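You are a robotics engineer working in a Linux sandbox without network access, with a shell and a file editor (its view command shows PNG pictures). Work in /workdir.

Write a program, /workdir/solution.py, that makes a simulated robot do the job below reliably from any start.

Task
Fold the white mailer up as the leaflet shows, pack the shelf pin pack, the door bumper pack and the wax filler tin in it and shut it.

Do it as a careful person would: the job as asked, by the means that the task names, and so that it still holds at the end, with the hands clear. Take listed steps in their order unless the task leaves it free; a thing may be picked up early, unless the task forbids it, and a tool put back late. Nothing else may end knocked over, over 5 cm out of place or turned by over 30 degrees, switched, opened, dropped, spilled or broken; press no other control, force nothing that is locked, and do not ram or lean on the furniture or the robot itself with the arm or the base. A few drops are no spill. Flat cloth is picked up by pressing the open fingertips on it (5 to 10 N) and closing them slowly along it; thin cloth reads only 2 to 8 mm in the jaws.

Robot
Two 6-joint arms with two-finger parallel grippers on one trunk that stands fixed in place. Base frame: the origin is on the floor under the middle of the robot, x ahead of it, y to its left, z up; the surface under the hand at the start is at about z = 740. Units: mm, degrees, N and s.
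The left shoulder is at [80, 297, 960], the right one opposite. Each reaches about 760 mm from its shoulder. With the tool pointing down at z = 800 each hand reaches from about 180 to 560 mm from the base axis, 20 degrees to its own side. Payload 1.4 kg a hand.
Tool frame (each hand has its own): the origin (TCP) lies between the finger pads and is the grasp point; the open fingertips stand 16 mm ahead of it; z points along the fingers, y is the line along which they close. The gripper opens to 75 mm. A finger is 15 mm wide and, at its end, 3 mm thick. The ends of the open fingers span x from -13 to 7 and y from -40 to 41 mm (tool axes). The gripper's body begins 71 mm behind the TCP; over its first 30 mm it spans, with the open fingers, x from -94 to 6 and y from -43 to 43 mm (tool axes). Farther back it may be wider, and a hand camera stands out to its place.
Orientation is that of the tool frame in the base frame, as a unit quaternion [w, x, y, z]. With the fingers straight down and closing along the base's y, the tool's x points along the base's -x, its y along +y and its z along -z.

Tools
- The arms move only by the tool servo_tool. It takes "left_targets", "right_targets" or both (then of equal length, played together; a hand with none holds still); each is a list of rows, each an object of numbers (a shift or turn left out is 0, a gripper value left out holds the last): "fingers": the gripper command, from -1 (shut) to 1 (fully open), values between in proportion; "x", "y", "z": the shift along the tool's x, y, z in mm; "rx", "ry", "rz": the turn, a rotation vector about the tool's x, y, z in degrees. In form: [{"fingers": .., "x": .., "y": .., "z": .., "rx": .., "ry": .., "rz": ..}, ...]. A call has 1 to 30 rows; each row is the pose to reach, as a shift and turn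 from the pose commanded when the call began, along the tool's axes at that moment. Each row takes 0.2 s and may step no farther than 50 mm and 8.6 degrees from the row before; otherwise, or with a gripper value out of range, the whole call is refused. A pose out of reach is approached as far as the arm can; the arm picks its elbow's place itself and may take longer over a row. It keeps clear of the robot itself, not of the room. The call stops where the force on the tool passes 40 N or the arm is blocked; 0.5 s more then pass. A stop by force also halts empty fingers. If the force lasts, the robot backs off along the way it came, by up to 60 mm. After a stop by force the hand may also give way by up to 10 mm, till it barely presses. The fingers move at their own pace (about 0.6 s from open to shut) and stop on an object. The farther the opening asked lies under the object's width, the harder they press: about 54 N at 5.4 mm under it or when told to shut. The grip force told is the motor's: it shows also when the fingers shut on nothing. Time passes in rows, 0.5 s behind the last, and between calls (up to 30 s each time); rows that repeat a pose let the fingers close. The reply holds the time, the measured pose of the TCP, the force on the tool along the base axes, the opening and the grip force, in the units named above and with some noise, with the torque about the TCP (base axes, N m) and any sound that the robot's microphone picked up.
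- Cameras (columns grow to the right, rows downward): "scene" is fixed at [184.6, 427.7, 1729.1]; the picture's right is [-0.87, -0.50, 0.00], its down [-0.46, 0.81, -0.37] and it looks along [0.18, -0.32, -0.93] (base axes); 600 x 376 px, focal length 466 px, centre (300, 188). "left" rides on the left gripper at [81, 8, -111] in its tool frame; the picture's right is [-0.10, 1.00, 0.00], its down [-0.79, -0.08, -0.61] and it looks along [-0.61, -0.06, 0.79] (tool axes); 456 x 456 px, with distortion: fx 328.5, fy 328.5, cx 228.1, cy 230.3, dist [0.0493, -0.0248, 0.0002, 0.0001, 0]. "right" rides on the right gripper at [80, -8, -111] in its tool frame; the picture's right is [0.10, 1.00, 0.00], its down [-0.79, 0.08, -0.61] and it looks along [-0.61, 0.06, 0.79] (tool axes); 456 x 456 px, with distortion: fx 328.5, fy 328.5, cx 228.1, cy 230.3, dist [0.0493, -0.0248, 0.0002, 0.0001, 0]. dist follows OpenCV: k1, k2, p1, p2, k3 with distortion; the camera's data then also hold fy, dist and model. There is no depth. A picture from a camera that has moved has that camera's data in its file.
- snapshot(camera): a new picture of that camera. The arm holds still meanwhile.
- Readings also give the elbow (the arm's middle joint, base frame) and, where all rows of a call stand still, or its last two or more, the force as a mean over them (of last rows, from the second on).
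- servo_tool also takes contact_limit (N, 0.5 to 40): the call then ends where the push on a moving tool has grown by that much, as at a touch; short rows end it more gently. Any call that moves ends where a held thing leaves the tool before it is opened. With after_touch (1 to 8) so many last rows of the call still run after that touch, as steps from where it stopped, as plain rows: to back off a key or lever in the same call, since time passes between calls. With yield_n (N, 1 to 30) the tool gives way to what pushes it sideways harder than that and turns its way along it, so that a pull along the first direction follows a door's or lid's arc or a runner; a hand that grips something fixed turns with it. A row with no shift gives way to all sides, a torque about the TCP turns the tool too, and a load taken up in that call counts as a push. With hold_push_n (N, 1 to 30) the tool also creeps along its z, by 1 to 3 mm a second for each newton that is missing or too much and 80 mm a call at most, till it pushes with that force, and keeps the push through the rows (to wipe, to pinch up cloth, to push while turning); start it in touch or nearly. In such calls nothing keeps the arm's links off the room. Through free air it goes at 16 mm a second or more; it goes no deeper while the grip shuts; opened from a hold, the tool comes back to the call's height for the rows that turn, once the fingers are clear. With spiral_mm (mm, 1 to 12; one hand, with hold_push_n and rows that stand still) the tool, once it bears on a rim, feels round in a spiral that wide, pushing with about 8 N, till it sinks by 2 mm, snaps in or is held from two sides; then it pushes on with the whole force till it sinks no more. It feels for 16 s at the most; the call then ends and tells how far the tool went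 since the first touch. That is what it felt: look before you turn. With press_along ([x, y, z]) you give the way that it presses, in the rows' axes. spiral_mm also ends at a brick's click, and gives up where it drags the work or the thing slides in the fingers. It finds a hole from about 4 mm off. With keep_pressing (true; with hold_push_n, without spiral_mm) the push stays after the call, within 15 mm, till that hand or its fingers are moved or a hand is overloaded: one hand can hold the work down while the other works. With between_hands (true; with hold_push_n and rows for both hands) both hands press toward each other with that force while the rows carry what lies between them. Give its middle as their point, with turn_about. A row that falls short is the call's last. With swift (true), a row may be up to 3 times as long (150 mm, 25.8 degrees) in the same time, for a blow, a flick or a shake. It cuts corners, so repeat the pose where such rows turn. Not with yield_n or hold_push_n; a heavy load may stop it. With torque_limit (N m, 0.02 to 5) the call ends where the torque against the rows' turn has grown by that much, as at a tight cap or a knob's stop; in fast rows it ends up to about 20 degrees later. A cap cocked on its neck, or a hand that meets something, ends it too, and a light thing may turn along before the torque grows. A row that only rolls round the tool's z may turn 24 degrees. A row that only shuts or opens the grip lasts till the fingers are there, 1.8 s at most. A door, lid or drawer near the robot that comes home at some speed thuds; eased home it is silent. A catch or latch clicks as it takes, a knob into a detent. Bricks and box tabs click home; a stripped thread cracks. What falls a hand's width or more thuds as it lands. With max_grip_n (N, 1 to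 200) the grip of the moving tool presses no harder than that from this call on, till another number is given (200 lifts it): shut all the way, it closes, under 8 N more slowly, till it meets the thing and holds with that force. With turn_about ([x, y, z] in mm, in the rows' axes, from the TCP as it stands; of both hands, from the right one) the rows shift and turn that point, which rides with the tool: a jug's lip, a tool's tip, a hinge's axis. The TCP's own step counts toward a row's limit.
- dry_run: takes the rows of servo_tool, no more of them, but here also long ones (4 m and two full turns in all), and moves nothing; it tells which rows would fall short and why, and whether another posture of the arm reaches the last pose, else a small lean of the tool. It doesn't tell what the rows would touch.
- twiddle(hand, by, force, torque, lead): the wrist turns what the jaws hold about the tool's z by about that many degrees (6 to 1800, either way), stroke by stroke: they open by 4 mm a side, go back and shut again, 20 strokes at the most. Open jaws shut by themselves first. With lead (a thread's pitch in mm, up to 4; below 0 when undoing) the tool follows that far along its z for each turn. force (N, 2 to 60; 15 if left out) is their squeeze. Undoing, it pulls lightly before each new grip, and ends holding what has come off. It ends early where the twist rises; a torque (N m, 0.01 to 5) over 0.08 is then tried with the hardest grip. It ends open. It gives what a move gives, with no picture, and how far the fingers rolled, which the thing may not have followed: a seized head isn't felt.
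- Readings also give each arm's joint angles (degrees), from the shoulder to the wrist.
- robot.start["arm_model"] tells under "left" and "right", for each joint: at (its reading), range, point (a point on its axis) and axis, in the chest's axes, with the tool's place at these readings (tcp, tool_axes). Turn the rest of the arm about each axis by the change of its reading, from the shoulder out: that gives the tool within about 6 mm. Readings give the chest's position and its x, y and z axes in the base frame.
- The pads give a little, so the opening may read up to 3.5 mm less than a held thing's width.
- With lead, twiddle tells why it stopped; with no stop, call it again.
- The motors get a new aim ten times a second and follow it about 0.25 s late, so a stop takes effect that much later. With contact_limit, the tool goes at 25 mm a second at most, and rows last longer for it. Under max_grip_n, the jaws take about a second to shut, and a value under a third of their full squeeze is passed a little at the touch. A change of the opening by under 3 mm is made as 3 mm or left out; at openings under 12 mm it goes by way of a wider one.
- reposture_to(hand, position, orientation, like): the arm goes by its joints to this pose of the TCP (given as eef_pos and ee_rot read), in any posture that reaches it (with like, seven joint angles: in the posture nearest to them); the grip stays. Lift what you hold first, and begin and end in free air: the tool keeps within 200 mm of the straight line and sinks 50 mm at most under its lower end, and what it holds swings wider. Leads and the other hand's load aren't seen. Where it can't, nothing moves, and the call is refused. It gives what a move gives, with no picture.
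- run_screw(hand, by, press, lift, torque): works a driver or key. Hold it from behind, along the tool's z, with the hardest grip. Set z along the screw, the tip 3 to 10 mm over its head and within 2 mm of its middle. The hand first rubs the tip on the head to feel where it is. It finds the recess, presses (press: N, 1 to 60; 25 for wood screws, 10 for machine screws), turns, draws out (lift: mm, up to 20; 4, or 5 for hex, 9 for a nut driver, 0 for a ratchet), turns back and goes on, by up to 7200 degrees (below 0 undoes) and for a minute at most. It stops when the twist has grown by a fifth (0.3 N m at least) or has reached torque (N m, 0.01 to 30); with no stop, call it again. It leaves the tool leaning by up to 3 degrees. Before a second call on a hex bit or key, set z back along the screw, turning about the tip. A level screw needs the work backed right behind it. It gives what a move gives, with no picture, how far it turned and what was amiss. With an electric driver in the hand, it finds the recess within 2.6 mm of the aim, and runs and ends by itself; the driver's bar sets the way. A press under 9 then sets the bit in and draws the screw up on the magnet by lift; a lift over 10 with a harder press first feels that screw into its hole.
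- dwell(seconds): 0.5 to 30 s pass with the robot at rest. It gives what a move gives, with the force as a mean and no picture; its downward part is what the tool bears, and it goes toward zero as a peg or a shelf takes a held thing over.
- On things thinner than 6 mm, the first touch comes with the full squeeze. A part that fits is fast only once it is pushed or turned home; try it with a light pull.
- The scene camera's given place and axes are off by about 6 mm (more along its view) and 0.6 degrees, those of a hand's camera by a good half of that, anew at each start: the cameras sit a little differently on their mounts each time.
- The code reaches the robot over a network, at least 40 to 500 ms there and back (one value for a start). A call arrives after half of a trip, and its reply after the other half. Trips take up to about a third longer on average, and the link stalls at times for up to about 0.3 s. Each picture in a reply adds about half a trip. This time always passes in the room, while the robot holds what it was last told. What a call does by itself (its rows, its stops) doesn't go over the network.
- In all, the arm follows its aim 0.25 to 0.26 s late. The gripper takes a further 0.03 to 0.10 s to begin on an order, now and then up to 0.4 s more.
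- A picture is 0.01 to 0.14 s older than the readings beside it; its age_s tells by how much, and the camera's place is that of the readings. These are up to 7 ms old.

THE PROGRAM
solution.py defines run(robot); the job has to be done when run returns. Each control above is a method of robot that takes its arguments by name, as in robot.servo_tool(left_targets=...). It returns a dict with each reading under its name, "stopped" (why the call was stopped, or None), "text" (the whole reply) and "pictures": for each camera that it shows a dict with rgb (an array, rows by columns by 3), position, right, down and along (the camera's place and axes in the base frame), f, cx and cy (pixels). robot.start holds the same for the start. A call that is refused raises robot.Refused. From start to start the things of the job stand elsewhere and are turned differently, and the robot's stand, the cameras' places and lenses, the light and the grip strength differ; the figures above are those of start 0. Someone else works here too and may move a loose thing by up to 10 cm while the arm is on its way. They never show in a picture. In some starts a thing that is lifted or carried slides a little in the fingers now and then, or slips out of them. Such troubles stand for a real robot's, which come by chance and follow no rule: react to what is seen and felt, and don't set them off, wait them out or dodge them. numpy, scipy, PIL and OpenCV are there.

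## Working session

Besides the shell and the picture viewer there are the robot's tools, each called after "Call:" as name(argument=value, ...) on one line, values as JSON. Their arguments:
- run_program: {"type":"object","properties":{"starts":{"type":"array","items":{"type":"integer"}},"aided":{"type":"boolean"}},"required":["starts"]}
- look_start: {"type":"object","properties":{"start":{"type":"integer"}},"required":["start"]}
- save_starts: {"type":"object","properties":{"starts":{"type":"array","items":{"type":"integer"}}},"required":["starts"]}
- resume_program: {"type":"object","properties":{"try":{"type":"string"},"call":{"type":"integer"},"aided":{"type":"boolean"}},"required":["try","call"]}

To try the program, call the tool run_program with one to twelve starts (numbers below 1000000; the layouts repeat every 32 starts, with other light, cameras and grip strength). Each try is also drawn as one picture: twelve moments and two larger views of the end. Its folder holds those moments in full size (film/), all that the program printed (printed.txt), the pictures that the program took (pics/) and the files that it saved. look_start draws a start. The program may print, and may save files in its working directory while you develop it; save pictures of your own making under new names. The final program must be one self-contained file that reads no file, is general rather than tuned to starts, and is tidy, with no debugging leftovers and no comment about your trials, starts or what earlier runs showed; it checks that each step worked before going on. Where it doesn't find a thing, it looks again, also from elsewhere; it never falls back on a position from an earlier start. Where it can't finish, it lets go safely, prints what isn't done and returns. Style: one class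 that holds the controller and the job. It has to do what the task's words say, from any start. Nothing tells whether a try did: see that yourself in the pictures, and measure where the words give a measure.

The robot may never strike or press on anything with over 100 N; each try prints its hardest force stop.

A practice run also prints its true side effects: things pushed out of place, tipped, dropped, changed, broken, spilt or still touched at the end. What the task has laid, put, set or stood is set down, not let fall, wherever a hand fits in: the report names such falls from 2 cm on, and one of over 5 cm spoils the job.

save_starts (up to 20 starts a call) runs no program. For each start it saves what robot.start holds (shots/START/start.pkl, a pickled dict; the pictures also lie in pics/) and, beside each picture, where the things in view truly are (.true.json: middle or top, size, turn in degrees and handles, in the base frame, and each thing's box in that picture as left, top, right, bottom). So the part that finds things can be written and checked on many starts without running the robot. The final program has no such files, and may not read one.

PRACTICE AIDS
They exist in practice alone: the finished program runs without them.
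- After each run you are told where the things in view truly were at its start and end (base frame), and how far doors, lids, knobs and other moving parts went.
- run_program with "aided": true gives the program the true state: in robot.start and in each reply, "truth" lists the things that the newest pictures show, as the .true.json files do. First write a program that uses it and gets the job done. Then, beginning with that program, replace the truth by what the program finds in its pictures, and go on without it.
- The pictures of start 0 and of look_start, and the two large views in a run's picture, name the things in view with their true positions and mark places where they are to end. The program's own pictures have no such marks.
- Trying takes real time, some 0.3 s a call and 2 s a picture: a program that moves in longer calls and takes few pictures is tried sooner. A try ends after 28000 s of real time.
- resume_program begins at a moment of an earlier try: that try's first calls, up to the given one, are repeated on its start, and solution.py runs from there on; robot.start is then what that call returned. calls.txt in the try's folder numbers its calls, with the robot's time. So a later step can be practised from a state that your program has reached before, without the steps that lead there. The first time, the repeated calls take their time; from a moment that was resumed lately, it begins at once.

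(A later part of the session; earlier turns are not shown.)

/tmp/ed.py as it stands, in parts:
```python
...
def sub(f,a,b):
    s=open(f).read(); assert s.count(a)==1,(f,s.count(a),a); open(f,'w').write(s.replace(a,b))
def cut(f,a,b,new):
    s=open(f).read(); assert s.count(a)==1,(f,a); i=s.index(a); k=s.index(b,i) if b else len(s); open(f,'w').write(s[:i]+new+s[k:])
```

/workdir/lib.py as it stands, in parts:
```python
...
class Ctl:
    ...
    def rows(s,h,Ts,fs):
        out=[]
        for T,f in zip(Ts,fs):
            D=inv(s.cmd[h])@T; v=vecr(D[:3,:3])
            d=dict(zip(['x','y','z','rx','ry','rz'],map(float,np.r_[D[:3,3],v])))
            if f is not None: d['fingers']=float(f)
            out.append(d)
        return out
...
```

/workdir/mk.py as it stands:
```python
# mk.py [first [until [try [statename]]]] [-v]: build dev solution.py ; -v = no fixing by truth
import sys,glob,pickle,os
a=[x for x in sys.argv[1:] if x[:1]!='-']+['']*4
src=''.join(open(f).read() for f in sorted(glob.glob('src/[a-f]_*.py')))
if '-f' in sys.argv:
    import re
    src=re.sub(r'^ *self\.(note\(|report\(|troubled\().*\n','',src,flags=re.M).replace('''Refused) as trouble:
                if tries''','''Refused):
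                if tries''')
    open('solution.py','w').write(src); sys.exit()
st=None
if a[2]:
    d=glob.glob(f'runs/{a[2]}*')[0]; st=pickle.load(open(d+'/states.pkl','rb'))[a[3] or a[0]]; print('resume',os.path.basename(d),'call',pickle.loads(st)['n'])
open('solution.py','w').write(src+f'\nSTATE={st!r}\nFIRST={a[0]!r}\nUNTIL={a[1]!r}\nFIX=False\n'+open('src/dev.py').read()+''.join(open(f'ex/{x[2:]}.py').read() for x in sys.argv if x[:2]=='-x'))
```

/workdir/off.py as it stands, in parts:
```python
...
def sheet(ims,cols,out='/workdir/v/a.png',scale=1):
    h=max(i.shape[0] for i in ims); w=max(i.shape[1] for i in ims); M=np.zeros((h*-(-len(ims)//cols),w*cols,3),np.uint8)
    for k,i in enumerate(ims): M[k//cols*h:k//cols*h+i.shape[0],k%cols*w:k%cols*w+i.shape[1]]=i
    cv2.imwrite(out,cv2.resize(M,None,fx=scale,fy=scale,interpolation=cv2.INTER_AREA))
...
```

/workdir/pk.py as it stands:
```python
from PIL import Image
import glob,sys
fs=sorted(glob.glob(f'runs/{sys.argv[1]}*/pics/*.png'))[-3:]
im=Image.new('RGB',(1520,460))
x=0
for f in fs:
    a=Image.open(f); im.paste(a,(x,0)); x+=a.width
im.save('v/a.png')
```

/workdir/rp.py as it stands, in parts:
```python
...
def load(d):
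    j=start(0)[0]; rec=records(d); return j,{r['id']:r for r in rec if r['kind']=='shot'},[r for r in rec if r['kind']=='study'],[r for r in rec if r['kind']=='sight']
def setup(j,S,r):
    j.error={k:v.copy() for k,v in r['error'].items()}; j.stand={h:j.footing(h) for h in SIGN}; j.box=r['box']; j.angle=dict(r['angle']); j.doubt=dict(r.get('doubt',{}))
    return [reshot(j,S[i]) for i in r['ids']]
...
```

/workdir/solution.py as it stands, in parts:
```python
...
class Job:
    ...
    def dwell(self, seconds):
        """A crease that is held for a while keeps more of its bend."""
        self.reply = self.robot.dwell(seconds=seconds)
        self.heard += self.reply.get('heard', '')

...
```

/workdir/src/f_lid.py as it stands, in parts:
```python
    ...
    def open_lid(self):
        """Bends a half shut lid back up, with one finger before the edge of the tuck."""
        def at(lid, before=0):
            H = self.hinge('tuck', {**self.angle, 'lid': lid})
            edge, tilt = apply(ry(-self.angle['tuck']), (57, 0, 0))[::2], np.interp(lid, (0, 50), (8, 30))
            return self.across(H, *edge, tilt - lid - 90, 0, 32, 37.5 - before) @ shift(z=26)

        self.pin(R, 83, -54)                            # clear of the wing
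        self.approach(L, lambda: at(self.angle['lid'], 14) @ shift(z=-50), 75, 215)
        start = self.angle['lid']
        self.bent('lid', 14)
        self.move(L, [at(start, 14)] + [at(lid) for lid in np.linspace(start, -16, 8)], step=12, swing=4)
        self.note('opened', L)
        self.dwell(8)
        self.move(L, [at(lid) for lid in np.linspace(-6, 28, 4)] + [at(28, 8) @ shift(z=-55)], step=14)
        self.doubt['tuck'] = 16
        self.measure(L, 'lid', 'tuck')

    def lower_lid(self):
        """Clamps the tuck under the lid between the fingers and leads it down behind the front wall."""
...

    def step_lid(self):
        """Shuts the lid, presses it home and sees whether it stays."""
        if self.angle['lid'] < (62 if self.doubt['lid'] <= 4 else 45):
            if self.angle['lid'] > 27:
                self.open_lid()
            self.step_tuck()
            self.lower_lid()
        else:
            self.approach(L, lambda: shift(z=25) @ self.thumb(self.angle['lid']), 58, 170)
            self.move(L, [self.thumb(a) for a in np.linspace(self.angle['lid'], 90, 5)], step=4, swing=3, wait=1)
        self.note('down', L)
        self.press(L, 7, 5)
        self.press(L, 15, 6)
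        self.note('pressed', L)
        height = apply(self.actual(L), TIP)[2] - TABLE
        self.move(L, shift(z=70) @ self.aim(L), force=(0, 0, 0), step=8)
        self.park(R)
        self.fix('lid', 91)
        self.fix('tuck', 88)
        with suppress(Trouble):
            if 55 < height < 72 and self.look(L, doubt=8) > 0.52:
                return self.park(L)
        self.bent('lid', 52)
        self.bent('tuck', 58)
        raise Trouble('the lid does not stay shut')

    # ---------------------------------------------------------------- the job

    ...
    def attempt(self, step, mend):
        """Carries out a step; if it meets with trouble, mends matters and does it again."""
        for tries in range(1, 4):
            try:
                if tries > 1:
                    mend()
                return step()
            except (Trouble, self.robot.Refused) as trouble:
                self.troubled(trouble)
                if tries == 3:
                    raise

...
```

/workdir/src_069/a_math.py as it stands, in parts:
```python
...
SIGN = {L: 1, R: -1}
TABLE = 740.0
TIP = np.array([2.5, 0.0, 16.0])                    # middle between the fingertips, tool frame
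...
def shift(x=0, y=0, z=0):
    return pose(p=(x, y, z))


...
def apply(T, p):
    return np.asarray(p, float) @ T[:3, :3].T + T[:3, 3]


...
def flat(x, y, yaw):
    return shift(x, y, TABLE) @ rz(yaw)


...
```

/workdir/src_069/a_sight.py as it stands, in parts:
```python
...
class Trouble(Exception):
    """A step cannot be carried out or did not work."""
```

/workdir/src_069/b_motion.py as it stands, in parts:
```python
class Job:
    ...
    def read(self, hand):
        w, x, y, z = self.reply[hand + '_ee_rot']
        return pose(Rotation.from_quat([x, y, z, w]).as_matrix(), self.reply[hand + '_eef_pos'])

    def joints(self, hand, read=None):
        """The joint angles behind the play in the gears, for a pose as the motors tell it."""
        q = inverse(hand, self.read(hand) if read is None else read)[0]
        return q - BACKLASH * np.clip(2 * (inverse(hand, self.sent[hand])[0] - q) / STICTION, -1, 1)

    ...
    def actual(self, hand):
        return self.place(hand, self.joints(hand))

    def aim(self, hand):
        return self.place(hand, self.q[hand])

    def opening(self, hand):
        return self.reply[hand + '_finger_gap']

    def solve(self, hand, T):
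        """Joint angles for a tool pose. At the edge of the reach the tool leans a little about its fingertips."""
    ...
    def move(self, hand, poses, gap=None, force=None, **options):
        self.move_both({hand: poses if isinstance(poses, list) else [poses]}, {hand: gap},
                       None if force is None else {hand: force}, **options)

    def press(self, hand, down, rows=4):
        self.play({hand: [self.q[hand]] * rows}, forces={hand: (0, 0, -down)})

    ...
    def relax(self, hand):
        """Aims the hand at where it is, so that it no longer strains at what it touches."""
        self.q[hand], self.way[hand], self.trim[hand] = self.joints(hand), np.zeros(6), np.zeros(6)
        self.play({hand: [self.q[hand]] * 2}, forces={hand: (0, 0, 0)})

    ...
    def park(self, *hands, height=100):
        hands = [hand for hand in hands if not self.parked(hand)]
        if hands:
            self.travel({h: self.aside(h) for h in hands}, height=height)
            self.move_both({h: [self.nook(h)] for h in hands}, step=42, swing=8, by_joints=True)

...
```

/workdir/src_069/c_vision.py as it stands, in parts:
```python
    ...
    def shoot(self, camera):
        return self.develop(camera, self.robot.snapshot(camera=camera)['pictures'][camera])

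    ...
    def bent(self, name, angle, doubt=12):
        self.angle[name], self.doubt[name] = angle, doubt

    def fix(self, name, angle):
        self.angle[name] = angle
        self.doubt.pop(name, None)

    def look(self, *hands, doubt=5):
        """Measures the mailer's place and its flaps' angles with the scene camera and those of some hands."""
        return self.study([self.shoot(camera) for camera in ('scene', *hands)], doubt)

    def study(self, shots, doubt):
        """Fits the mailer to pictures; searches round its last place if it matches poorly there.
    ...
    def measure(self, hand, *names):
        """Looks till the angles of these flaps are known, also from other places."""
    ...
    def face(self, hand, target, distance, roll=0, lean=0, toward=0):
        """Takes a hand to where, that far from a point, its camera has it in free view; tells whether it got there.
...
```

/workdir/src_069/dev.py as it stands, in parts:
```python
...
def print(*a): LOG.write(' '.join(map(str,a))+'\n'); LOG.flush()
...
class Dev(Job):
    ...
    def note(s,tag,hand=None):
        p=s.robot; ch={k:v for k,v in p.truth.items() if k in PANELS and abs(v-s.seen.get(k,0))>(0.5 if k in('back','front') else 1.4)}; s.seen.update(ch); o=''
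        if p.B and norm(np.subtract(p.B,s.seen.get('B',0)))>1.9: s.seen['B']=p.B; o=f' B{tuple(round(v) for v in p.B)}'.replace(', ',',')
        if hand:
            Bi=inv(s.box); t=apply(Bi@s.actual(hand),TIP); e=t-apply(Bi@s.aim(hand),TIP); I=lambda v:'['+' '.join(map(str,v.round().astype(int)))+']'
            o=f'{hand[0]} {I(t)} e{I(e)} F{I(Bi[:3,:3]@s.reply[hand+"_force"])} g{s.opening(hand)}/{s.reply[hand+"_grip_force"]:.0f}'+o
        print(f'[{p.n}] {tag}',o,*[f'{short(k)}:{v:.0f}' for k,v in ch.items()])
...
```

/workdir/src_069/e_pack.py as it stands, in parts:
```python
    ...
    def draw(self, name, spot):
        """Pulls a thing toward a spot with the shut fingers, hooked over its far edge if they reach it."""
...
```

View /workdir/v/a.png

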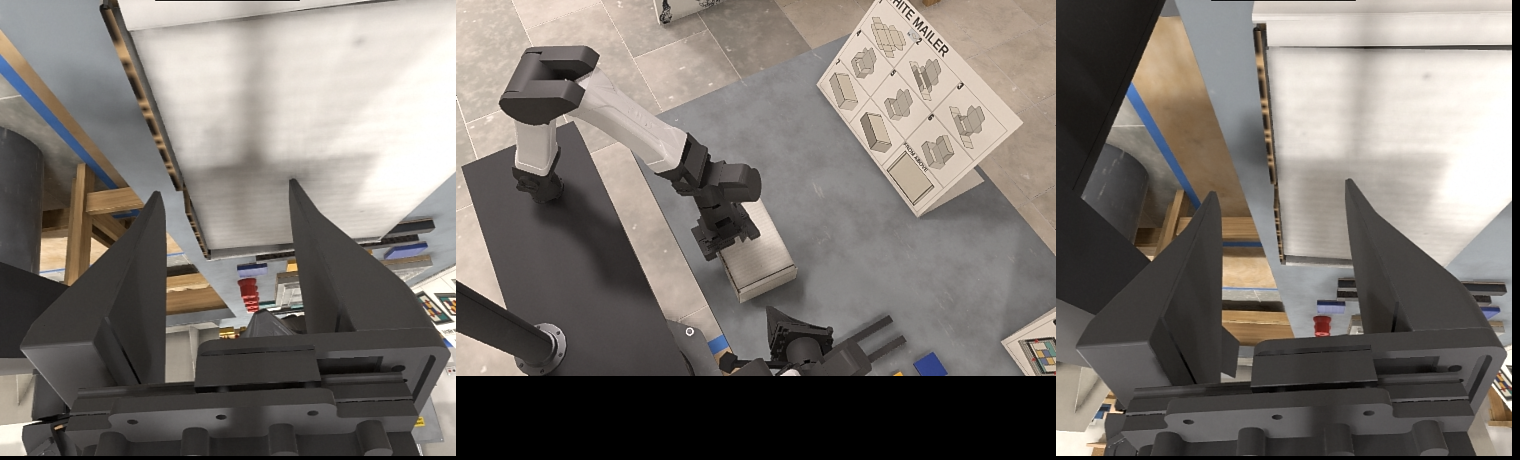

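```bash
cd /workdir && cat > ex/peek3.py <<'E'
import numpy as np
from scipy.spatial.transform import Rotation
def run(robot):
    out=open('log.txt','w')
    def say(r): out.write(f"{r['time_s']:.1f} {np.round(r['left_eef_pos'])} F{np.round(r['left_force'])} "+' '.join(f"{t['name'][13:18]}={t['now']:.1f}" for t in r.get('truth',[]) if 'now' in t and t['name'][13:] in('lid','tuck flap','front wall','back wall'))+'\n')
    say(robot.start)
    for k in range(4): say(robot.dwell(seconds=3))
    for cam in ('left','scene','right'): robot.snapshot(camera=cam)
E
cp ex/peek3.py solution.py
```

```text
(no output)
```

Call:
resume_program(try="081_start1014", call=725, aided=true)

```text
start 1014: the program ran to its end; ended at 1426 s after 7 calls; force stops 0; side effects: none; picture: runs/086_start1014/film.png
truly, at the start (base frame, mm): white mailer middle [391.0, 195.0, 741.0], turned -118.0 degrees; shelf pin pack middle [437.0, -78.0, 749.0], turned 46.0 degrees; white mailer inside top [394.0, 193.0, 743.0], turned -118.0 degrees; door bumper pack middle [349.0, -131.0, 748.0], turned 93.0 degrees; wax filler tin middle [672.0, -63.0, 749.0], turned 55.0 degrees; spin cap middle [320.0, -511.0, 755.0], turned 0.0 degrees; spin cap middle [320.0, -445.0, 755.0], turned 0.0 degrees; blue square tile middle [335.0, -350.0, 745.0], turned -90.0 degrees; white mailer right front ear middle [254.0, 135.0, 741.0], turned to -0.0 degrees (shut 90.0, open 0.0); yellow square tile middle [413.0, -350.0, 745.0], turned -90.0 degrees; setting board middle [505.0, -545.0, 766.0], turned -90.0 degrees; white mailer front wall middle [308.0, 239.0, 741.0], turned to 0.0 degrees (shut 90.0, open 0.0); white mailer right outer wall middle [332.0, 84.0, 741.0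], turned to 0.0 degrees (shut 90.0, open 0.0); white mailer right wall top middle [315.0, 52.0, 741.0], turned to 0.0 degrees (shut 90.0, open 0.0); yellow square tile middle [491.0, -350.0, 745.0], turned -90.0 degrees; white mailer right inner wall middle [298.0, 21.0, 741.0], turned to 0.0 degrees (shut 90.0, open 0.0)
truly, at the end (base frame, mm): door bumper pack middle [358.0, 7.0, 751.0], turned 176.0 degrees; white mailer right wall top middle [369.0, -63.0, 807.0], turned to 82.0 degrees (shut 90.0, open 0.0); white mailer lid middle [376.0, 27.0, 814.0], turned to 82.1 degrees (shut 90.0, open 0.0); white mailer right lid wing middle [367.0, -55.0, 790.0], turned to 89.9 degrees (shut 90.0, open 0.0); white mailer right outer wall middle [369.0, -66.0, 774.0], turned to 89.6 degrees (shut 90.0, open 0.0); white mailer tuck flap middle [316.0, 31.0, 792.0], turned to 96.5 degrees (shut 90.0, open 0.0); white mailer right inner wall middle [369.0, -59.0, 775.0], turned to 97.3 degrees (shut 90.0, open 0.0); white mailer front wall middle [313.0, 31.0, 774.0], turned to 89.4 degrees (shut 90.0, open 0.0); white mailer left wall top middle [380.0, 117.0, 807.0], turned to 80.8 degrees (shut 90.0, open 0.0); white mailer left inner wall middle [380.0, 113.0, 776.0], turned to 98.5 degrees (shut 90.0, open 0.0); white mailer back wall middle [436.0, 23.0, 774.0], turned to 90.9 degrees (shut 90.0, open 0.0); black liner middle [450.0, -235.0, 747.0], turned 0.0 degrees; black liner middle [450.0, -280.0, 747.0], turned 0.0 degrees; blue square tile middle [335.0, -350.0, 745.0], turned -90.0 degrees; yellow square tile middle [413.0, -350.0, 745.0], turned -90.0 degrees; yellow square tile middle [491.0, -350.0, 745.0], turned -90.0 degrees
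truly, parts that move: white mailer right front ear turns from 90 (shut) to 0 (open) degrees: -0 at the start, -0 to 89.6 on the way, 89.6 at the end; white mailer front wall turns from 90 (shut) to 0 (open) degrees: 0 at the start, 0 to 89.4 on the way, 89.4 at the end; white mailer right outer wall turns from 90 (shut) to 0 (open) degrees: 0 at the start, 0 to 89.6 on the way, 89.6 at the end; white mailer right wall top turns from 90 (shut) to 0 (open) degrees: 0 at the start, 0 to 82 on the way, 82 at the end; white mailer right inner wall turns from 90 (shut) to 0 (open) degrees: 0 at the start, 0 to 97.3 on the way, 97.3 at the end; white mailer lid turns from 90 (shut) to 0 (open) degrees: 91.5 at the start, 82.1 to 91.5 on the way, 82.1 at the end; white mailer tuck flap turns from 90 (shut) to 0 (open) degrees: 88.1 at the start, 88.1 to 96.5 on the way, 96.5 at the end; white mailer left wall top turns from 90 (shut) to 0 (open) degrees: 80.8 at the start, 80.8 to 80.8 on the way, 80.8 at the end
```

```bash
cd /workdir && cat runs/086_start1014/log.txt; python3 pk.py 086
```

```text
1409.6 [334.  46. 891.] F[-0. -0. -1.] lid=82.1 tuck =96.5 front=89.4 back =90.9
1413.4 [334.  45. 892.] F[ 0.  0. -1.] lid=82.1 tuck =96.5 front=89.4 back =90.9
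1417.1 [335.  45. 892.] F[-0.  0. -2.] lid=82.1 tuck =96.5 front=89.4 back =90.9
1420.8 [335.  45. 892.] F[ 1. -0. -1.] lid=82.1 tuck =96.5 front=89.4 back =90.9
1424.6 [335.  45. 893.] F[ 0.  0. -1.] lid=82.1 tuck =96.5 front=89.4 back =90.9
```

View /workdir/v/a.png

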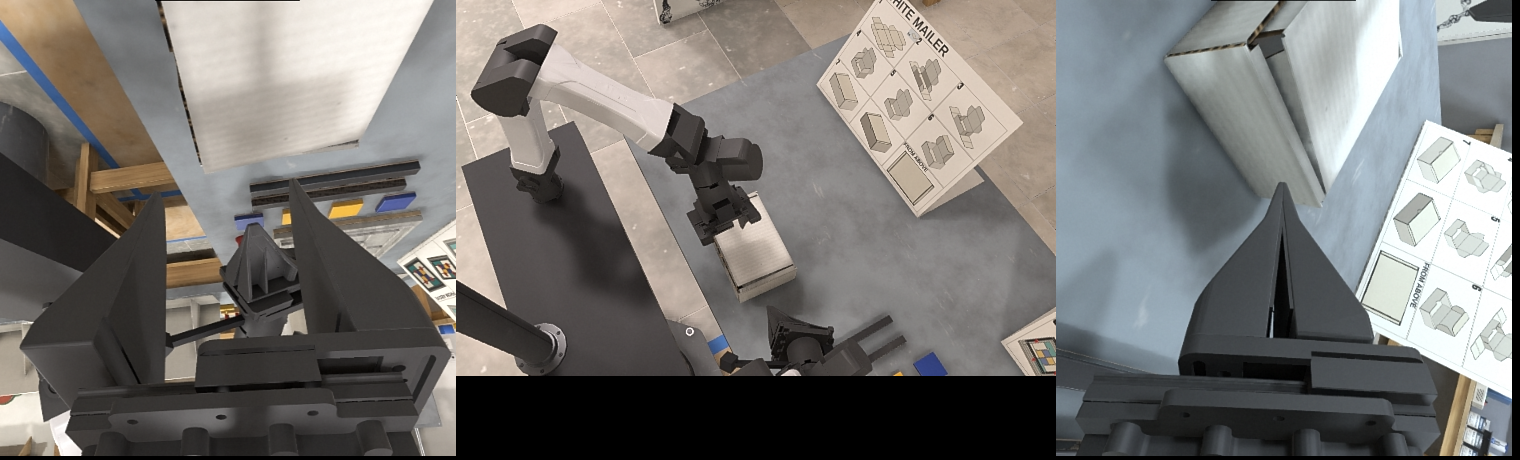

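```bash
cd /workdir
cat > ex/lidc.py <<'E'

def _chk(s):
    for h in SIGN: s.sent[h]=s.read(h); s.q[h]=s.joints(h); s.force[h]=np.zeros(3); s.gap[h]=s.opening(h); s.told[h]=None; s.trim[h]=np.zeros(6)
    s.box=flat(*(np.array(s.robot.B[:3])+s.bias)) if s.robot.B else s.box
    shots=[s.shoot(c) for c in ('scene',L,R)]
    for lid in (91,87,83,79,75):
        s.fix('lid',lid); s.fix('tuck',179-lid); s.study(shots,8)
Job.step_lid=_chk
E
python3 mk.py lid '' 081_start1014 -xlidc; cat off.py | head -60; cat t82.py
```

```text
resume 081_start1014 call 639
# offline access to the sources
import glob,pickle,json,time,sys
exec(''.join(open(f).read() for f in sorted(glob.glob('/workdir/src/[a-f]_*.py'))))
np.set_printoptions(precision=1,suppress=True,linewidth=200)
def start(n):
    st=pickle.load(open(f'/workdir/shots/{n}/start.pkl','rb'))
    th={t['name']:t for g in glob.glob(f'/workdir/shots/{n}/pics/*.true.json') for t in json.load(open(g))['things']}
    return Job(SimpleNamespace(start=st)),st,th
def draw(j,shot,S=1,text=''):
    im=np.clip(shot.rgb[...,::-1],0,255).astype(np.uint8).copy(); im[shot.free==0]=im[shot.free==0]*np.array([.8,.8,1])+np.array([0,0,0])
    cs,_=cv2.findContours(shot.free,cv2.RETR_LIST,cv2.CHAIN_APPROX_NONE); cv2.drawContours(im,cs,-1,(160,0,160),1)
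    im=cv2.resize(im,None,fx=S,fy=S,interpolation=cv2.INTER_CUBIC)
    C=j.viewpoint(shot); o,P,g=visible_edges(j.frames(),shot,C)
    if len(o):
        uv=pixels(shot,C,P)[0]; off,cl,fr=steps_near(shot,uv,unit(g@C[:3,:2]),6); met=((abs(off)<2)&(cl>.1)).any(1)
        for p,m,f in zip(uv,met,fr):
            if f: cv2.circle(im,tuple((((p+.5)*S-.5)*8).round().astype(int).tolist()),10,(0,220,0) if m else (0,0,255),-1,cv2.LINE_AA,3)
    cv2.putText(im,text,(3,14),0,.5,(0,255,255),1)
    return im
def sheet(ims,cols,out='/workdir/v/a.png',scale=1):
    h=max(i.shape[0] for i in ims); w=max(i.shape[1] for i in ims); M=np.zeros((h*-(-len(ims)//cols),w*cols,3),np.uint8)
    for k,i in enumerate(ims): M[k//cols*h:k//cols*h+i.shape[0],k%cols*w:k%cols*w+i.shape[1]]=i
    cv2.imwrite(out,cv2.resize(M,None,fx=scale,fy=scale,interpolation=cv2.INTER_AREA))
def records(d):
    f=open(f'/workdir/runs/{d}/rec.pkl','rb'); out=[]
    while True:
        try: out.append(pickle.load(f))
        except EOFError: return out
def reshot(j,r):
    j.reply=r['reply']; j.sent=r['sent']; j.bracket=r['bracket']; s=j.develop(r['cam'],{**r['p'],'rgb':cv2.imdecode(r['p']['rgb'],1)}); s.r=r; s.id=r['id']; return s
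from rp import *
for d in ['runs/081_start1014']+sorted(glob.glob('runs/070_*')+glob.glob('runs/068_*')):
    j,S,T,_=load(d[5:])
    r=[r for r in T if r['who']=='step_lid'][-1]; o=''
    for lid in (91,87,83,78):
        shots=setup(j,S,r); j.angle.update(lid=lid,tuck=179-lid); j.doubt={}
        wob={i: WOBBLE if s.camera in SIGN else WOBBLE * (2, 2, 4, 0.3, 0.3, 0.3) for i,s in enumerate(shots)}
        f=j.fit(shots,{'box':(8,8,3),**wob}); o+=f' {lid}:{f.met.mean():.2f}({f.met.sum()})'
    shots=setup(j,S,r); j.doubt={}; j.angle['lid']=87
    f=j.fit(shots,{'box':(8,8,3),**wob,'lid':6})
    print(d[5:],o,f"fit {j.angle['lid']:.1f}~{f.left['lid'][0]:.1f} {f.met.mean():.2f}",'true',r['truth'].get('lid'))
```

Call:
resume_program(try="081_start1014", call=725, aided=true)

```text
start 1014: the program ran to its end; ended at 1412 s after 5 calls; force stops 0; side effects: none; picture: runs/087_start1014/film.png
truly, at the start (base frame, mm): white mailer middle [391.0, 195.0, 741.0], turned -118.0 degrees; shelf pin pack middle [437.0, -78.0, 749.0], turned 46.0 degrees; white mailer inside top [394.0, 193.0, 743.0], turned -118.0 degrees; door bumper pack middle [349.0, -131.0, 748.0], turned 93.0 degrees; wax filler tin middle [672.0, -63.0, 749.0], turned 55.0 degrees; spin cap middle [320.0, -511.0, 755.0], turned 0.0 degrees; spin cap middle [320.0, -445.0, 755.0], turned 0.0 degrees; blue square tile middle [335.0, -350.0, 745.0], turned -90.0 degrees; white mailer right front ear middle [254.0, 135.0, 741.0], turned to -0.0 degrees (shut 90.0, open 0.0); yellow square tile middle [413.0, -350.0, 745.0], turned -90.0 degrees; setting board middle [505.0, -545.0, 766.0], turned -90.0 degrees; white mailer front wall middle [308.0, 239.0, 741.0],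 turned to 0.0 degrees (shut 90.0, open 0.0); white mailer right outer wall middle [332.0, 84.0, 741.0], turned to 0.0 degrees (shut 90.0, open 0.0); white mailer right wall top middle [315.0, 52.0, 741.0], turned to 0.0 degrees (shut 90.0, open 0.0); yellow square tile middle [491.0, -350.0, 745.0], turned -90.0 degrees; white mailer right inner wall middle [298.0, 21.0, 741.0], turned to 0.0 degrees (shut 90.0, open 0.0)
truly, at the end (base frame, mm): door bumper pack middle [358.0, 7.0, 751.0], turned 176.0 degrees; white mailer right wall top middle [369.0, -63.0, 807.0], turned to 82.0 degrees (shut 90.0, open 0.0); white mailer lid middle [376.0, 27.0, 814.0], turned to 82.1 degrees (shut 90.0, open 0.0); white mailer right lid wing middle [367.0, -55.0, 790.0], turned to 89.9 degrees (shut 90.0, open 0.0); white mailer right outer wall middle [369.0, -66.0, 774.0], turned to 89.6 degrees (shut 90.0, open 0.0); white mailer tuck flap middle [316.0, 31.0, 792.0], turned to 96.5 degrees (shut 90.0, open 0.0); white mailer right inner wall middle [369.0, -59.0, 775.0], turned to 97.3 degrees (shut 90.0, open 0.0); white mailer front wall middle [313.0, 31.0, 774.0], turned to 89.4 degrees (shut 90.0, open 0.0); white mailer left wall top middle [380.0, 117.0, 807.0], turned to 80.8 degrees (shut 90.0, open 0.0); white mailer back wall middle [436.0, 23.0, 774.0], turned to 90.9 degrees (shut 90.0, open 0.0); black liner middle [450.0, -235.0, 747.0], turned 0.0 degrees; black liner middle [450.0, -280.0, 747.0], turned 0.0 degrees; blue square tile middle [335.0, -350.0, 745.0], turned -90.0 degrees; yellow square tile middle [413.0, -350.0, 745.0], turned -90.0 degrees; yellow square tile middle [491.0, -350.0, 745.0], turned -90.0 degrees; spin cap middle [320.0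, -445.0, 755.0], turned 0.0 degrees
truly, parts that move: white mailer right front ear turns from 90 (shut) to 0 (open) degrees: -0 at the start, -0 to 89.6 on the way, 89.6 at the end; white mailer front wall turns from 90 (shut) to 0 (open) degrees: 0 at the start, 0 to 89.4 on the way, 89.4 at the end; white mailer right outer wall turns from 90 (shut) to 0 (open) degrees: 0 at the start, 0 to 89.6 on the way, 89.6 at the end; white mailer right wall top turns from 90 (shut) to 0 (open) degrees: 0 at the start, 0 to 82 on the way, 82 at the end; white mailer right inner wall turns from 90 (shut) to 0 (open) degrees: 0 at the start, 0 to 97.3 on the way, 97.3 at the end; white mailer lid turns from 90 (shut) to 0 (open) degrees: 91.5 at the start, 82.1 to 91.5 on the way, 82.1 at the end; white mailer tuck flap turns from 90 (shut) to 0 (open) degrees: 88.1 at the start, 88.1 to 96.5 on the way, 96.5 at the end; white mailer left wall top turns from 90 (shut) to 0 (open) degrees: 80.8 at the start, 80.8 to 80.8 on the way, 80.8 at the end
```

```bash
cd /workdir && cat runs/087_start1014/log.txt; cat rp.py; cat > t83.py <<'E'
from rp import *
j,S,T,_=load('087_start1014')
ims=[]
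for r,lid in ((T[0],91),(T[2],83)):
    shots=setup(j,S,r); j.doubt={}; j.angle.update(lid=lid,tuck=179-lid); j.study(shots,8)
    ims+=[draw(j,s,1,str(lid)) for s in shots[1:]]
sheet(ims,4,scale=1)
E
python3 t83.py
```

```text
== lid [641] t=1410
[644] look _chk 0.75 e[-4.5 -2.7  0.2] lid=91(+9~0) tuck=88(-8~0)  B(379,34,-93,0) lid:82 tuck:96
[644] look _chk 0.73 e[-4.1 -2.9  0.1] lid=87(+5~0) tuck=92(-4~0) 
[644] look _chk 0.74 e[-4.  -3.   0.1] 
[644] look _chk 0.75 e[-4.  -3.2  0. ] lid=79(-3~0) tuck=100(+4~0) 
[644] look _chk 0.71 e[-4.2 -2.9  0.1] lid=75(-7~0) tuck=104(+8~0) 
== end [644] t=1410
# replay recorded looks:  rp.py dir... [-dCALL,CALL draws]
from off import *
def short(n): return ''.join(w[0] for w in n.split()) if ' ' in n else n
def load(d):
    j=start(0)[0]; rec=records(d); return j,{r['id']:r for r in rec if r['kind']=='shot'},[r for r in rec if r['kind']=='study'],[r for r in rec if r['kind']=='sight']
def setup(j,S,r):
    j.error={k:v.copy() for k,v in r['error'].items()}; j.stand={h:j.footing(h) for h in SIGN}; j.box=r['box']; j.angle=dict(r['angle']); j.doubt=dict(r.get('doubt',{}))
    return [reshot(j,S[i]) for i in r['ids']]
def replay(j,S,r,verbose=True):
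    shots=setup(j,S,r); o=''; bad=False
    try: j.study(shots,r['arg'])
    except Trouble: o='LOST'; bad=True
    e=unflat(j.box)-r['B'][:3]-r['bias']; e[2]=wrap(e[2])
    if abs(e).max()>3.2: o+=f' e{e}'; bad=True
    for k in r['doubt']:
        d=j.angle[k]-r['truth'].get(k,np.nan)
        if abs(d)>max(3,j.doubt[k]) or (r['doubt'][k]>4 and j.doubt[k]>4 and k in r['truth']): o+=f' {short(k)}={j.angle[k]:.0f}({d:+.0f}~{j.doubt[k]:.0f})'; bad=True
    if bad and verbose: print(r['ids'][-1][0],r['who'],o)
    return shots,bad
if __name__=='__main__':
    dr=[int(c) for a in sys.argv if a[:2]=='-d' for c in a[2:].split(',')]; ims=[]
    for d in [a for a in sys.argv[1:] if a[0]!='-']:
        j,S,T,_=load(d); print('#',d)
        for r in T:
            if r['bias'] is None or (dr and r['ids'][-1][0] not in dr) or not r['doubt']: continue
            shots,bad=replay(j,S,r)
            if dr: ims+=[draw(j,s,1,f'{s.id}') for s in shots[::-1]]
    if ims: sheet(ims,4,scale=.8 if len(ims)>2 else 1)
```

View /workdir/v/a.png

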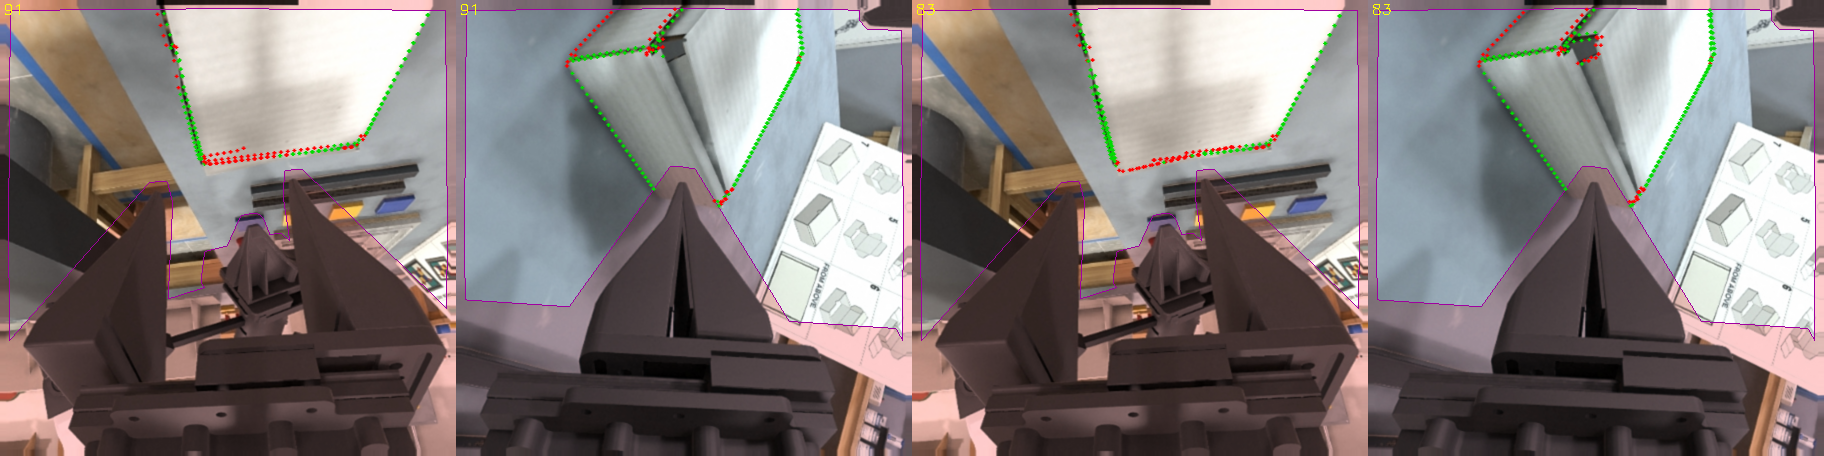

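```bash
cd /workdir && cat > ex/lidc.py <<'E'

def _chk(s):
    for h in SIGN: s.sent[h]=s.read(h); s.q[h]=s.joints(h); s.force[h]=np.zeros(3); s.gap[h]=s.opening(h); s.told[h]=None; s.trim[h]=np.zeros(6); s.way[h]=np.zeros(6)
    s.box=flat(375,27,-93)
    if s.actual(L)[2,3]<850:
        s.q[L]=s.solve(L,shift(*(s.box[:3,:3]@(8,-13,3)))@s.actual(L)); s.force[L]=np.array([0,0,-15.])
        keep=s.stream
        def fake(rows,options): s.sent.update({h:T for h,(T,_) in rows[-1].items()})
        s.stream=fake; s.press(L,15); del s.stream
        s.note('state',L)
        s.press(L,3); s.note('eased',L); s.relax(L); s.note('relaxed',L)
        s.move(L,shift(z=12)@s.aim(L),step=3); s.note('off',L)
        s.move(L,shift(z=58)@s.aim(L),step=15); s.note('up',L)
    s.fix('lid',91); s.fix('tuck',88)
    s.look(L,doubt=8)
    s.park(L)
    for view in ((150,0,25),(150,0,40),(190,0,40),(150,0,45,40),(150,0,45,-40),(120,0,55,20)):
        if s.face(R,apply(s.box,(0,0,50)),*view):
            s.fix('tuck',92); s.bent('lid',87,8); s.look(R); print(view,s.aim(R)[:3,2],s.aim(R)[:3,3])
Job.step_lid=_chk
E
python3 mk.py lid '' 081_start1014 -xlidc
```

```text
resume 081_start1014 call 639
```

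Call:
resume_program(try="081_start1014", call=725, aided=true)

```text
start 1014: the program ran to its end; ended at 1442 s after 25 calls; force stops 0; side effects: none; picture: runs/088_start1014/film.png
truly, at the start (base frame, mm): white mailer middle [391.0, 195.0, 741.0], turned -118.0 degrees; shelf pin pack middle [437.0, -78.0, 749.0], turned 46.0 degrees; white mailer inside top [394.0, 193.0, 743.0], turned -118.0 degrees; door bumper pack middle [349.0, -131.0, 748.0], turned 93.0 degrees; wax filler tin middle [672.0, -63.0, 749.0], turned 55.0 degrees; spin cap middle [320.0, -511.0, 755.0], turned 0.0 degrees; spin cap middle [320.0, -445.0, 755.0], turned 0.0 degrees; blue square tile middle [335.0, -350.0, 745.0], turned -90.0 degrees; white mailer right front ear middle [254.0, 135.0, 741.0], turned to -0.0 degrees (shut 90.0, open 0.0); yellow square tile middle [413.0, -350.0, 745.0], turned -90.0 degrees; setting board middle [505.0, -545.0, 766.0], turned -90.0 degrees; white mailer front wall middle [308.0, 239.0, 741.0], turned to 0.0 degrees (shut 90.0, open 0.0); white mailer right outer wall middle [332.0, 84.0, 741.0], turned to 0.0 degrees (shut 90.0, open 0.0); white mailer right wall top middle [315.0, 52.0, 741.0], turned to 0.0 degrees (shut 90.0, open 0.0); yellow square tile middle [491.0, -350.0, 745.0], turned -90.0 degrees; white mailer right inner wall middle [298.0, 21.0, 741.0], turned to 0.0 degrees (shut 90.0, open 0.0)
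truly, at the end (base frame, mm): shelf pin pack middle [380.0, 71.0, 752.0], turned 85.0 degrees; door bumper pack middle [358.0, 7.0, 751.0], turned 176.0 degrees; white mailer right wall top middle [369.0, -63.0, 807.0], turned to 82.0 degrees (shut 90.0, open 0.0); white mailer right lid wing middle [367.0, -55.0, 790.0], turned to 89.9 degrees (shut 90.0, open 0.0); white mailer right inner wall middle [369.0, -59.0, 775.0], turned to 97.3 degrees (shut 90.0, open 0.0); white mailer right outer wall middle [369.0, -66.0, 774.0], turned to 89.6 degrees (shut 90.0, open 0.0); white mailer lid middle [376.0, 27.0, 814.0], turned to 82.1 degrees (shut 90.0, open 0.0); white mailer tuck flap middle [316.0, 31.0, 792.0], turned to 96.5 degrees (shut 90.0, open 0.0); white mailer front wall middle [313.0, 31.0, 774.0], turned to 89.4 degrees (shut 90.0, open 0.0); white mailer back wall middle [436.0, 23.0, 774.0], turned to 90.9 degrees (shut 90.0, open 0.0); white mailer left wall top middle [380.0, 117.0, 807.0], turned to 80.8 degrees (shut 90.0, open 0.0); white mailer left outer wall middle [380.0, 120.0, 774.0], turned to 89.6 degrees (shut 90.0, open 0.0); black liner middle [450.0, -235.0, 747.0], turned 0.0 degrees; black liner middle [450.0, -280.0, 747.0], turned 0.0 degrees; blue square tile middle [335.0, -350.0, 745.0], turned -90.0 degrees; yellow square tile middle [413.0, -350.0, 745.0], turned -90.0 degrees
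truly, parts that move: white mailer right front ear turns from 90 (shut) to 0 (open) degrees: -0 at the start, -0 to 89.6 on the way, 89.6 at the end; white mailer front wall turns from 90 (shut) to 0 (open) degrees: 0 at the start, 0 to 89.4 on the way, 89.4 at the end; white mailer right outer wall turns from 90 (shut) to 0 (open) degrees: 0 at the start, 0 to 89.6 on the way, 89.6 at the end; white mailer right wall top turns from 90 (shut) to 0 (open) degrees: 0 at the start, 0 to 82 on the way, 82 at the end; white mailer right inner wall turns from 90 (shut) to 0 (open) degrees: 0 at the start, 0 to 97.3 on the way, 97.3 at the end; white mailer lid turns from 90 (shut) to 0 (open) degrees: 91.5 at the start, 82.1 to 91.5 on the way, 82.1 at the end; white mailer tuck flap turns from 90 (shut) to 0 (open) degrees: 88.1 at the start, 88.1 to 96.5 on the way, 96.5 at the end; white mailer left wall top turns from 90 (shut) to 0 (open) degrees: 80.8 at the start, 80.8 to 80.8 on the way, 80.8 at the end
```

Call:
resume_program(try="081_start1014", call=724, aided=true)

```text
start 1014: the program ran to its end; ended at 1445 s after 29 calls; force stops 0; side effects: none; picture: runs/089_start1014/film.png
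truly, at the start (base frame, mm): white mailer middle [391.0, 195.0, 741.0], turned -118.0 degrees; shelf pin pack middle [437.0, -78.0, 749.0], turned 46.0 degrees; white mailer inside top [394.0, 193.0, 743.0], turned -118.0 degrees; door bumper pack middle [349.0, -131.0, 748.0], turned 93.0 degrees; wax filler tin middle [672.0, -63.0, 749.0], turned 55.0 degrees; spin cap middle [320.0, -511.0, 755.0], turned 0.0 degrees; spin cap middle [320.0, -445.0, 755.0], turned 0.0 degrees; blue square tile middle [335.0, -350.0, 745.0], turned -90.0 degrees; white mailer right front ear middle [254.0, 135.0, 741.0], turned to -0.0 degrees (shut 90.0, open 0.0); yellow square tile middle [413.0, -350.0, 745.0], turned -90.0 degrees; setting board middle [505.0, -545.0, 766.0], turned -90.0 degrees; white mailer front wall middle [308.0, 239.0, 741.0], turned to 0.0 degrees (shut 90.0, open 0.0); white mailer right outer wall middle [332.0, 84.0, 741.0], turned to 0.0 degrees (shut 90.0, open 0.0); white mailer right wall top middle [315.0, 52.0, 741.0], turned to 0.0 degrees (shut 90.0, open 0.0); yellow square tile middle [491.0, -350.0, 745.0], turned -90.0 degrees; white mailer right inner wall middle [298.0, 21.0, 741.0], turned to 0.0 degrees (shut 90.0, open 0.0)
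truly, at the end (base frame, mm): door bumper pack middle [365.0, 6.0, 751.0], turned 176.0 degrees; white mailer right wall top middle [376.0, -64.0, 807.0], turned to 82.0 degrees (shut 90.0, open 0.0); white mailer right lid wing middle [376.0, -56.0, 783.0], turned to 89.9 degrees (shut 90.0, open 0.0); white mailer right inner wall middle [376.0, -60.0, 775.0], turned to 97.3 degrees (shut 90.0, open 0.0); white mailer right outer wall middle [376.0, -67.0, 774.0], turned to 89.6 degrees (shut 90.0, open 0.0); white mailer lid middle [383.0, 26.0, 807.0], turned to 88.5 degrees (shut 90.0, open 0.0); white mailer tuck flap middle [323.0, 30.0, 779.0], turned to 91.1 degrees (shut 90.0, open 0.0); white mailer front wall middle [320.0, 30.0, 774.0], turned to 89.4 degrees (shut 90.0, open 0.0); white mailer back wall middle [443.0, 22.0, 774.0], turned to 90.7 degrees (shut 90.0, open 0.0); white mailer left wall top middle [388.0, 116.0, 807.0], turned to 80.8 degrees (shut 90.0, open 0.0); white mailer left inner wall middle [388.0, 112.0, 776.0], turned to 98.5 degrees (shut 90.0, open 0.0); white mailer left outer wall middle [388.0, 119.0, 774.0], turned to 89.6 degrees (shut 90.0, open 0.0); black liner middle [450.0, -235.0, 747.0], turned 0.0 degrees; black liner middle [450.0, -280.0, 747.0], turned 0.0 degrees; blue square tile middle [335.0, -350.0, 745.0], turned -90.0 degrees; yellow square tile middle [413.0, -350.0, 745.0], turned -90.0 degrees
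truly, parts that move: white mailer right front ear turns from 90 (shut) to 0 (open) degrees: -0 at the start, -0 to 89.6 on the way, 89.5 at the end; white mailer front wall turns from 90 (shut) to 0 (open) degrees: 0 at the start, 0 to 89.4 on the way, 89.4 at the end; white mailer right outer wall turns from 90 (shut) to 0 (open) degrees: 0 at the start, 0 to 89.6 on the way, 89.6 at the end; white mailer right wall top turns from 90 (shut) to 0 (open) degrees: 0 at the start, 0 to 82 on the way, 82 at the end; white mailer right inner wall turns from 90 (shut) to 0 (open) degrees: 0 at the start, 0 to 97.3 on the way, 97.3 at the end; white mailer lid turns from 90 (shut) to 0 (open) degrees: 91.5 at the start, 88.5 to 91.5 on the way, 88.5 at the end; white mailer tuck flap turns from 90 (shut) to 0 (open) degrees: 88.1 at the start, 88.1 to 91.1 on the way, 91.1 at the end; white mailer left wall top turns from 90 (shut) to 0 (open) degrees: 80.8 at the start, 80.8 to 80.8 on the way, 80.8 at the end
```

```bash
cd /workdir && cat runs/088_start1014/log.txt runs/089_start1014/log.txt; cat > t83.py <<'E'
from rp import *
ims=[]
for d in ('088_start1014','089_start1014'):
  j,S,T,_=load(d)
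  for r in T[1:]:
    shots=setup(j,S,r); j.study(shots,5)
    ims+=[draw(j,s,1,f"{j.angle['lid']:.0f}")[:330] for s in shots[1:]]
sheet(ims,len(ims)//2,scale=.7)
E
python3 t83.py
```

```text
== lid [641] t=1410
[643] look _chk 0.73 e[-5.2 -2.6 -0.1] lid=91(+9~0) tuck=88(-8~0)  B(379,34,-93,0) lid:82 tuck:96
[649] look _chk 0.83 e[-3.8 -3.1 -1.1] lid=83(+1~2) tuck=92(-4~0) 
(150, 0, 25) [ 0.3  0.3 -0.9] [321.6 -26.  937.7]
[652] look _chk 0.80 e[-3.  -3.5 -1. ] lid=83(+1~2) tuck=92(-4~0) 
(150, 0, 40) [ 0.4  0.5 -0.8] [298.2 -51.9 913. ]
[655] look _chk 0.74 e[-1.3 -4.1 -0.9] lid=83(+1~2) tuck=92(-4~0) 
(190, 0, 40) [ 0.4  0.5 -0.8] [274.6 -77.4 935.9]
[658] look _chk 0.75 e[0.9 2.2 0.1] lid=82(+0~2) tuck=92(-4~0)  B(375,27,-94,0)
(150, 0, 45, 40) [ 0.1  0.7 -0.7] [365.2 -92.7 903.9]
[661] look _chk 0.77 e[2.5 3.5 0.2] lid=83(+1~2) tuck=92(-4~0) 
(150, 0, 45, -40) [ 0.7  0.1 -0.7] [256.4  10.2 903.9]
[664] look _chk 0.68 e[0.7 2.7 0.1] lid=83(+0~2) tuck=92(-4~0) 
(120, 0, 55, 20) [ 0.3  0.7 -0.7] [339.9 -66.2 880.3]
== end [664] t=1441
== lid [641] t=1407
[641] state l [-6 -41 64] e[-8 14 -3] F[-2 -4 18] g57.8/0 B(379,34,-93,0) lid:92 tuck:88
[642] eased l [-4 -41 64] e[-6 13 -2] F[-3 -2 8] g57.9/0
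[643] relaxed l [-5 -31 65] e[-1 10 1] F[-1 -4 3] g57.9/0
[644] off l [-5 -31 70] e[-2 10 -6] F[1 1 -1] g57.9/0 lid:88 tuck:91
[645] up l [-9 -28 129] e[-5 13 -5] F[0 1 -1] g57.9/0
[647] look _chk 0.83 e[ 4.6 -0.6 -0.8] tuck=88(-3~0) 
[653] look _chk 0.87 e[ 3.1 -3.6 -1.3] lid=84(-5~2) 
(150, 0, 25) [ 0.3  0.3 -0.9] [330.8 -23.2 937.7]
[656] look _chk 0.81 e[ 4.6 -4.9 -1.3] lid=91(+3~2) 
(150, 0, 40) [ 0.5  0.5 -0.8] [304.2 -51.5 913. ]
[659] look _chk 0.76 e[ 5.2 -5.  -1.2] lid=91(+2~2) 
(190, 0, 40) [ 0.5  0.5 -0.8] [280.8 -77.3 935.9]
[662] look _chk 0.87 e[ 3.9 -8.2 -0.9] lid=88(-1~2) 
(150, 0, 45, 40) [ 0.1  0.7 -0.7] [370.3 -93.4 903.9]
[665] look _chk 0.79 e[ 5.  -4.6 -1. ] lid=85(-4~2) 
(150, 0, 45, -40) [ 0.7  0.1 -0.7] [263.2   8.8 903.9]
[668] look _chk 0.78 e[  3.2 -10.4  -1.2] lid=88(-0~2) 
(120, 0, 55, 20) [ 0.3  0.7 -0.7] [345.4 -66.9 880.3]
== end [668] t=1444
```

View /workdir/v/a.png

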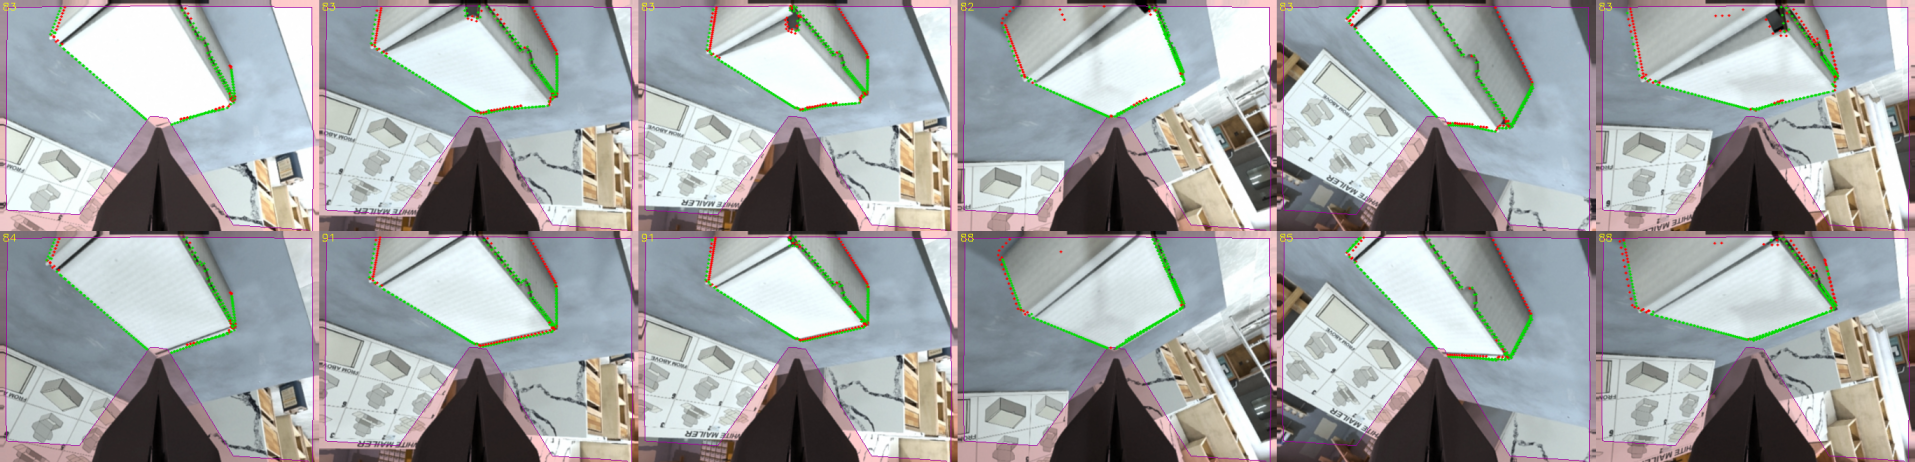

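```bash
cd /workdir
python3 - <<'E'
from ed import *
sub(F,"""        self.doubt['tuck'] = 16
        self.measure(L, 'lid', 'tuck')
""","""        self.doubt['tuck'] = 16
        with suppress(Trouble):
            self.measure(L, 'lid', 'tuck')
""")
sub(F,"if self.angle['lid'] > 27:","if self.angle['lid'] > 16:")
cut(F,"        self.note('pressed', L)\n","    # ---------------------------------------------------------------- the job","""        self.dwell(10)
        self.note('pressed', L)
        height = apply(self.actual(L), TIP)[2] - TABLE
        self.press(L, 3)
        self.move(L, shift(z=70) @ self.aim(L), force=(0, 0, 0), step=8)
        self.fix('lid', 91)
        self.fix('tuck', 88)
        with suppress(Trouble):
            if 55 < height < 72 and self.look(L, doubt=8) > 0.52:
                return self.park(L)
        self.bent('lid', 52)
        self.bent('tuck', 58)
        raise Trouble('the lid does not stay shut')

    def step_lid(self):
        \"\"\"Shuts the lid and looks from the side whether it has stayed down.\"\"\"
        self.shut_lid()
        self.bent('lid', 89, 8)
        if self.face(R, apply(self.box, (0, 0, 50)), 150, 0, 45, 40):
            self.look(R)
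        self.park(R)
        if self.angle['lid'] < 86:
            raise Trouble('the lid stands ajar')

""")
sub(F,'''    def step_lid(self):
        """Shuts the lid, presses it home and sees whether it stays."""''','''    def shut_lid(self):
        """Brings the lid down, presses it home and sees that it does not spring open."""''')
sub(F,"for tries in range(1, 4):","for tries in range(1, 5):")
sub(F,"if tries == 3:","if tries == 4:")
E
sed -n '/def shut_lid/,/def free/p' src/f_lid.py; python3 mk.py lid '' 070_start1014 -xlidz
```

```text
    def shut_lid(self):
        """Brings the lid down, presses it home and sees that it does not spring open."""
        if self.angle['lid'] < (62 if self.doubt['lid'] <= 4 else 45):
            if self.angle['lid'] > 16:
                self.open_lid()
            self.step_tuck()
            self.lower_lid()
        else:
            self.approach(L, lambda: shift(z=25) @ self.thumb(self.angle['lid']), 58, 170)
            self.move(L, [self.thumb(a) for a in np.linspace(self.angle['lid'], 90, 5)], step=4, swing=3, wait=1)
        self.note('down', L)
        self.press(L, 7, 5)
        self.press(L, 15, 6)
        self.dwell(10)
        self.note('pressed', L)
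        height = apply(self.actual(L), TIP)[2] - TABLE
        self.press(L, 3)
        self.move(L, shift(z=70) @ self.aim(L), force=(0, 0, 0), step=8)
        self.fix('lid', 91)
        self.fix('tuck', 88)
        with suppress(Trouble):
            if 55 < height < 72 and self.look(L, doubt=8) > 0.52:
                return self.park(L)
        self.bent('lid', 52)
        self.bent('tuck', 58)
        raise Trouble('the lid does not stay shut')

    def step_lid(self):
        """Shuts the lid and looks from the side whether it has stayed down."""
        self.shut_lid()
        self.bent('lid', 89, 8)
        if self.face(R, apply(self.box, (0, 0, 50)), 150, 0, 45, 40):
            self.look(R)
        self.park(R)
        if self.angle['lid'] < 86:
            raise Trouble('the lid stands ajar')

    # ---------------------------------------------------------------- the job

    def free(self, hand):
resume 070_start1014 call 637
```

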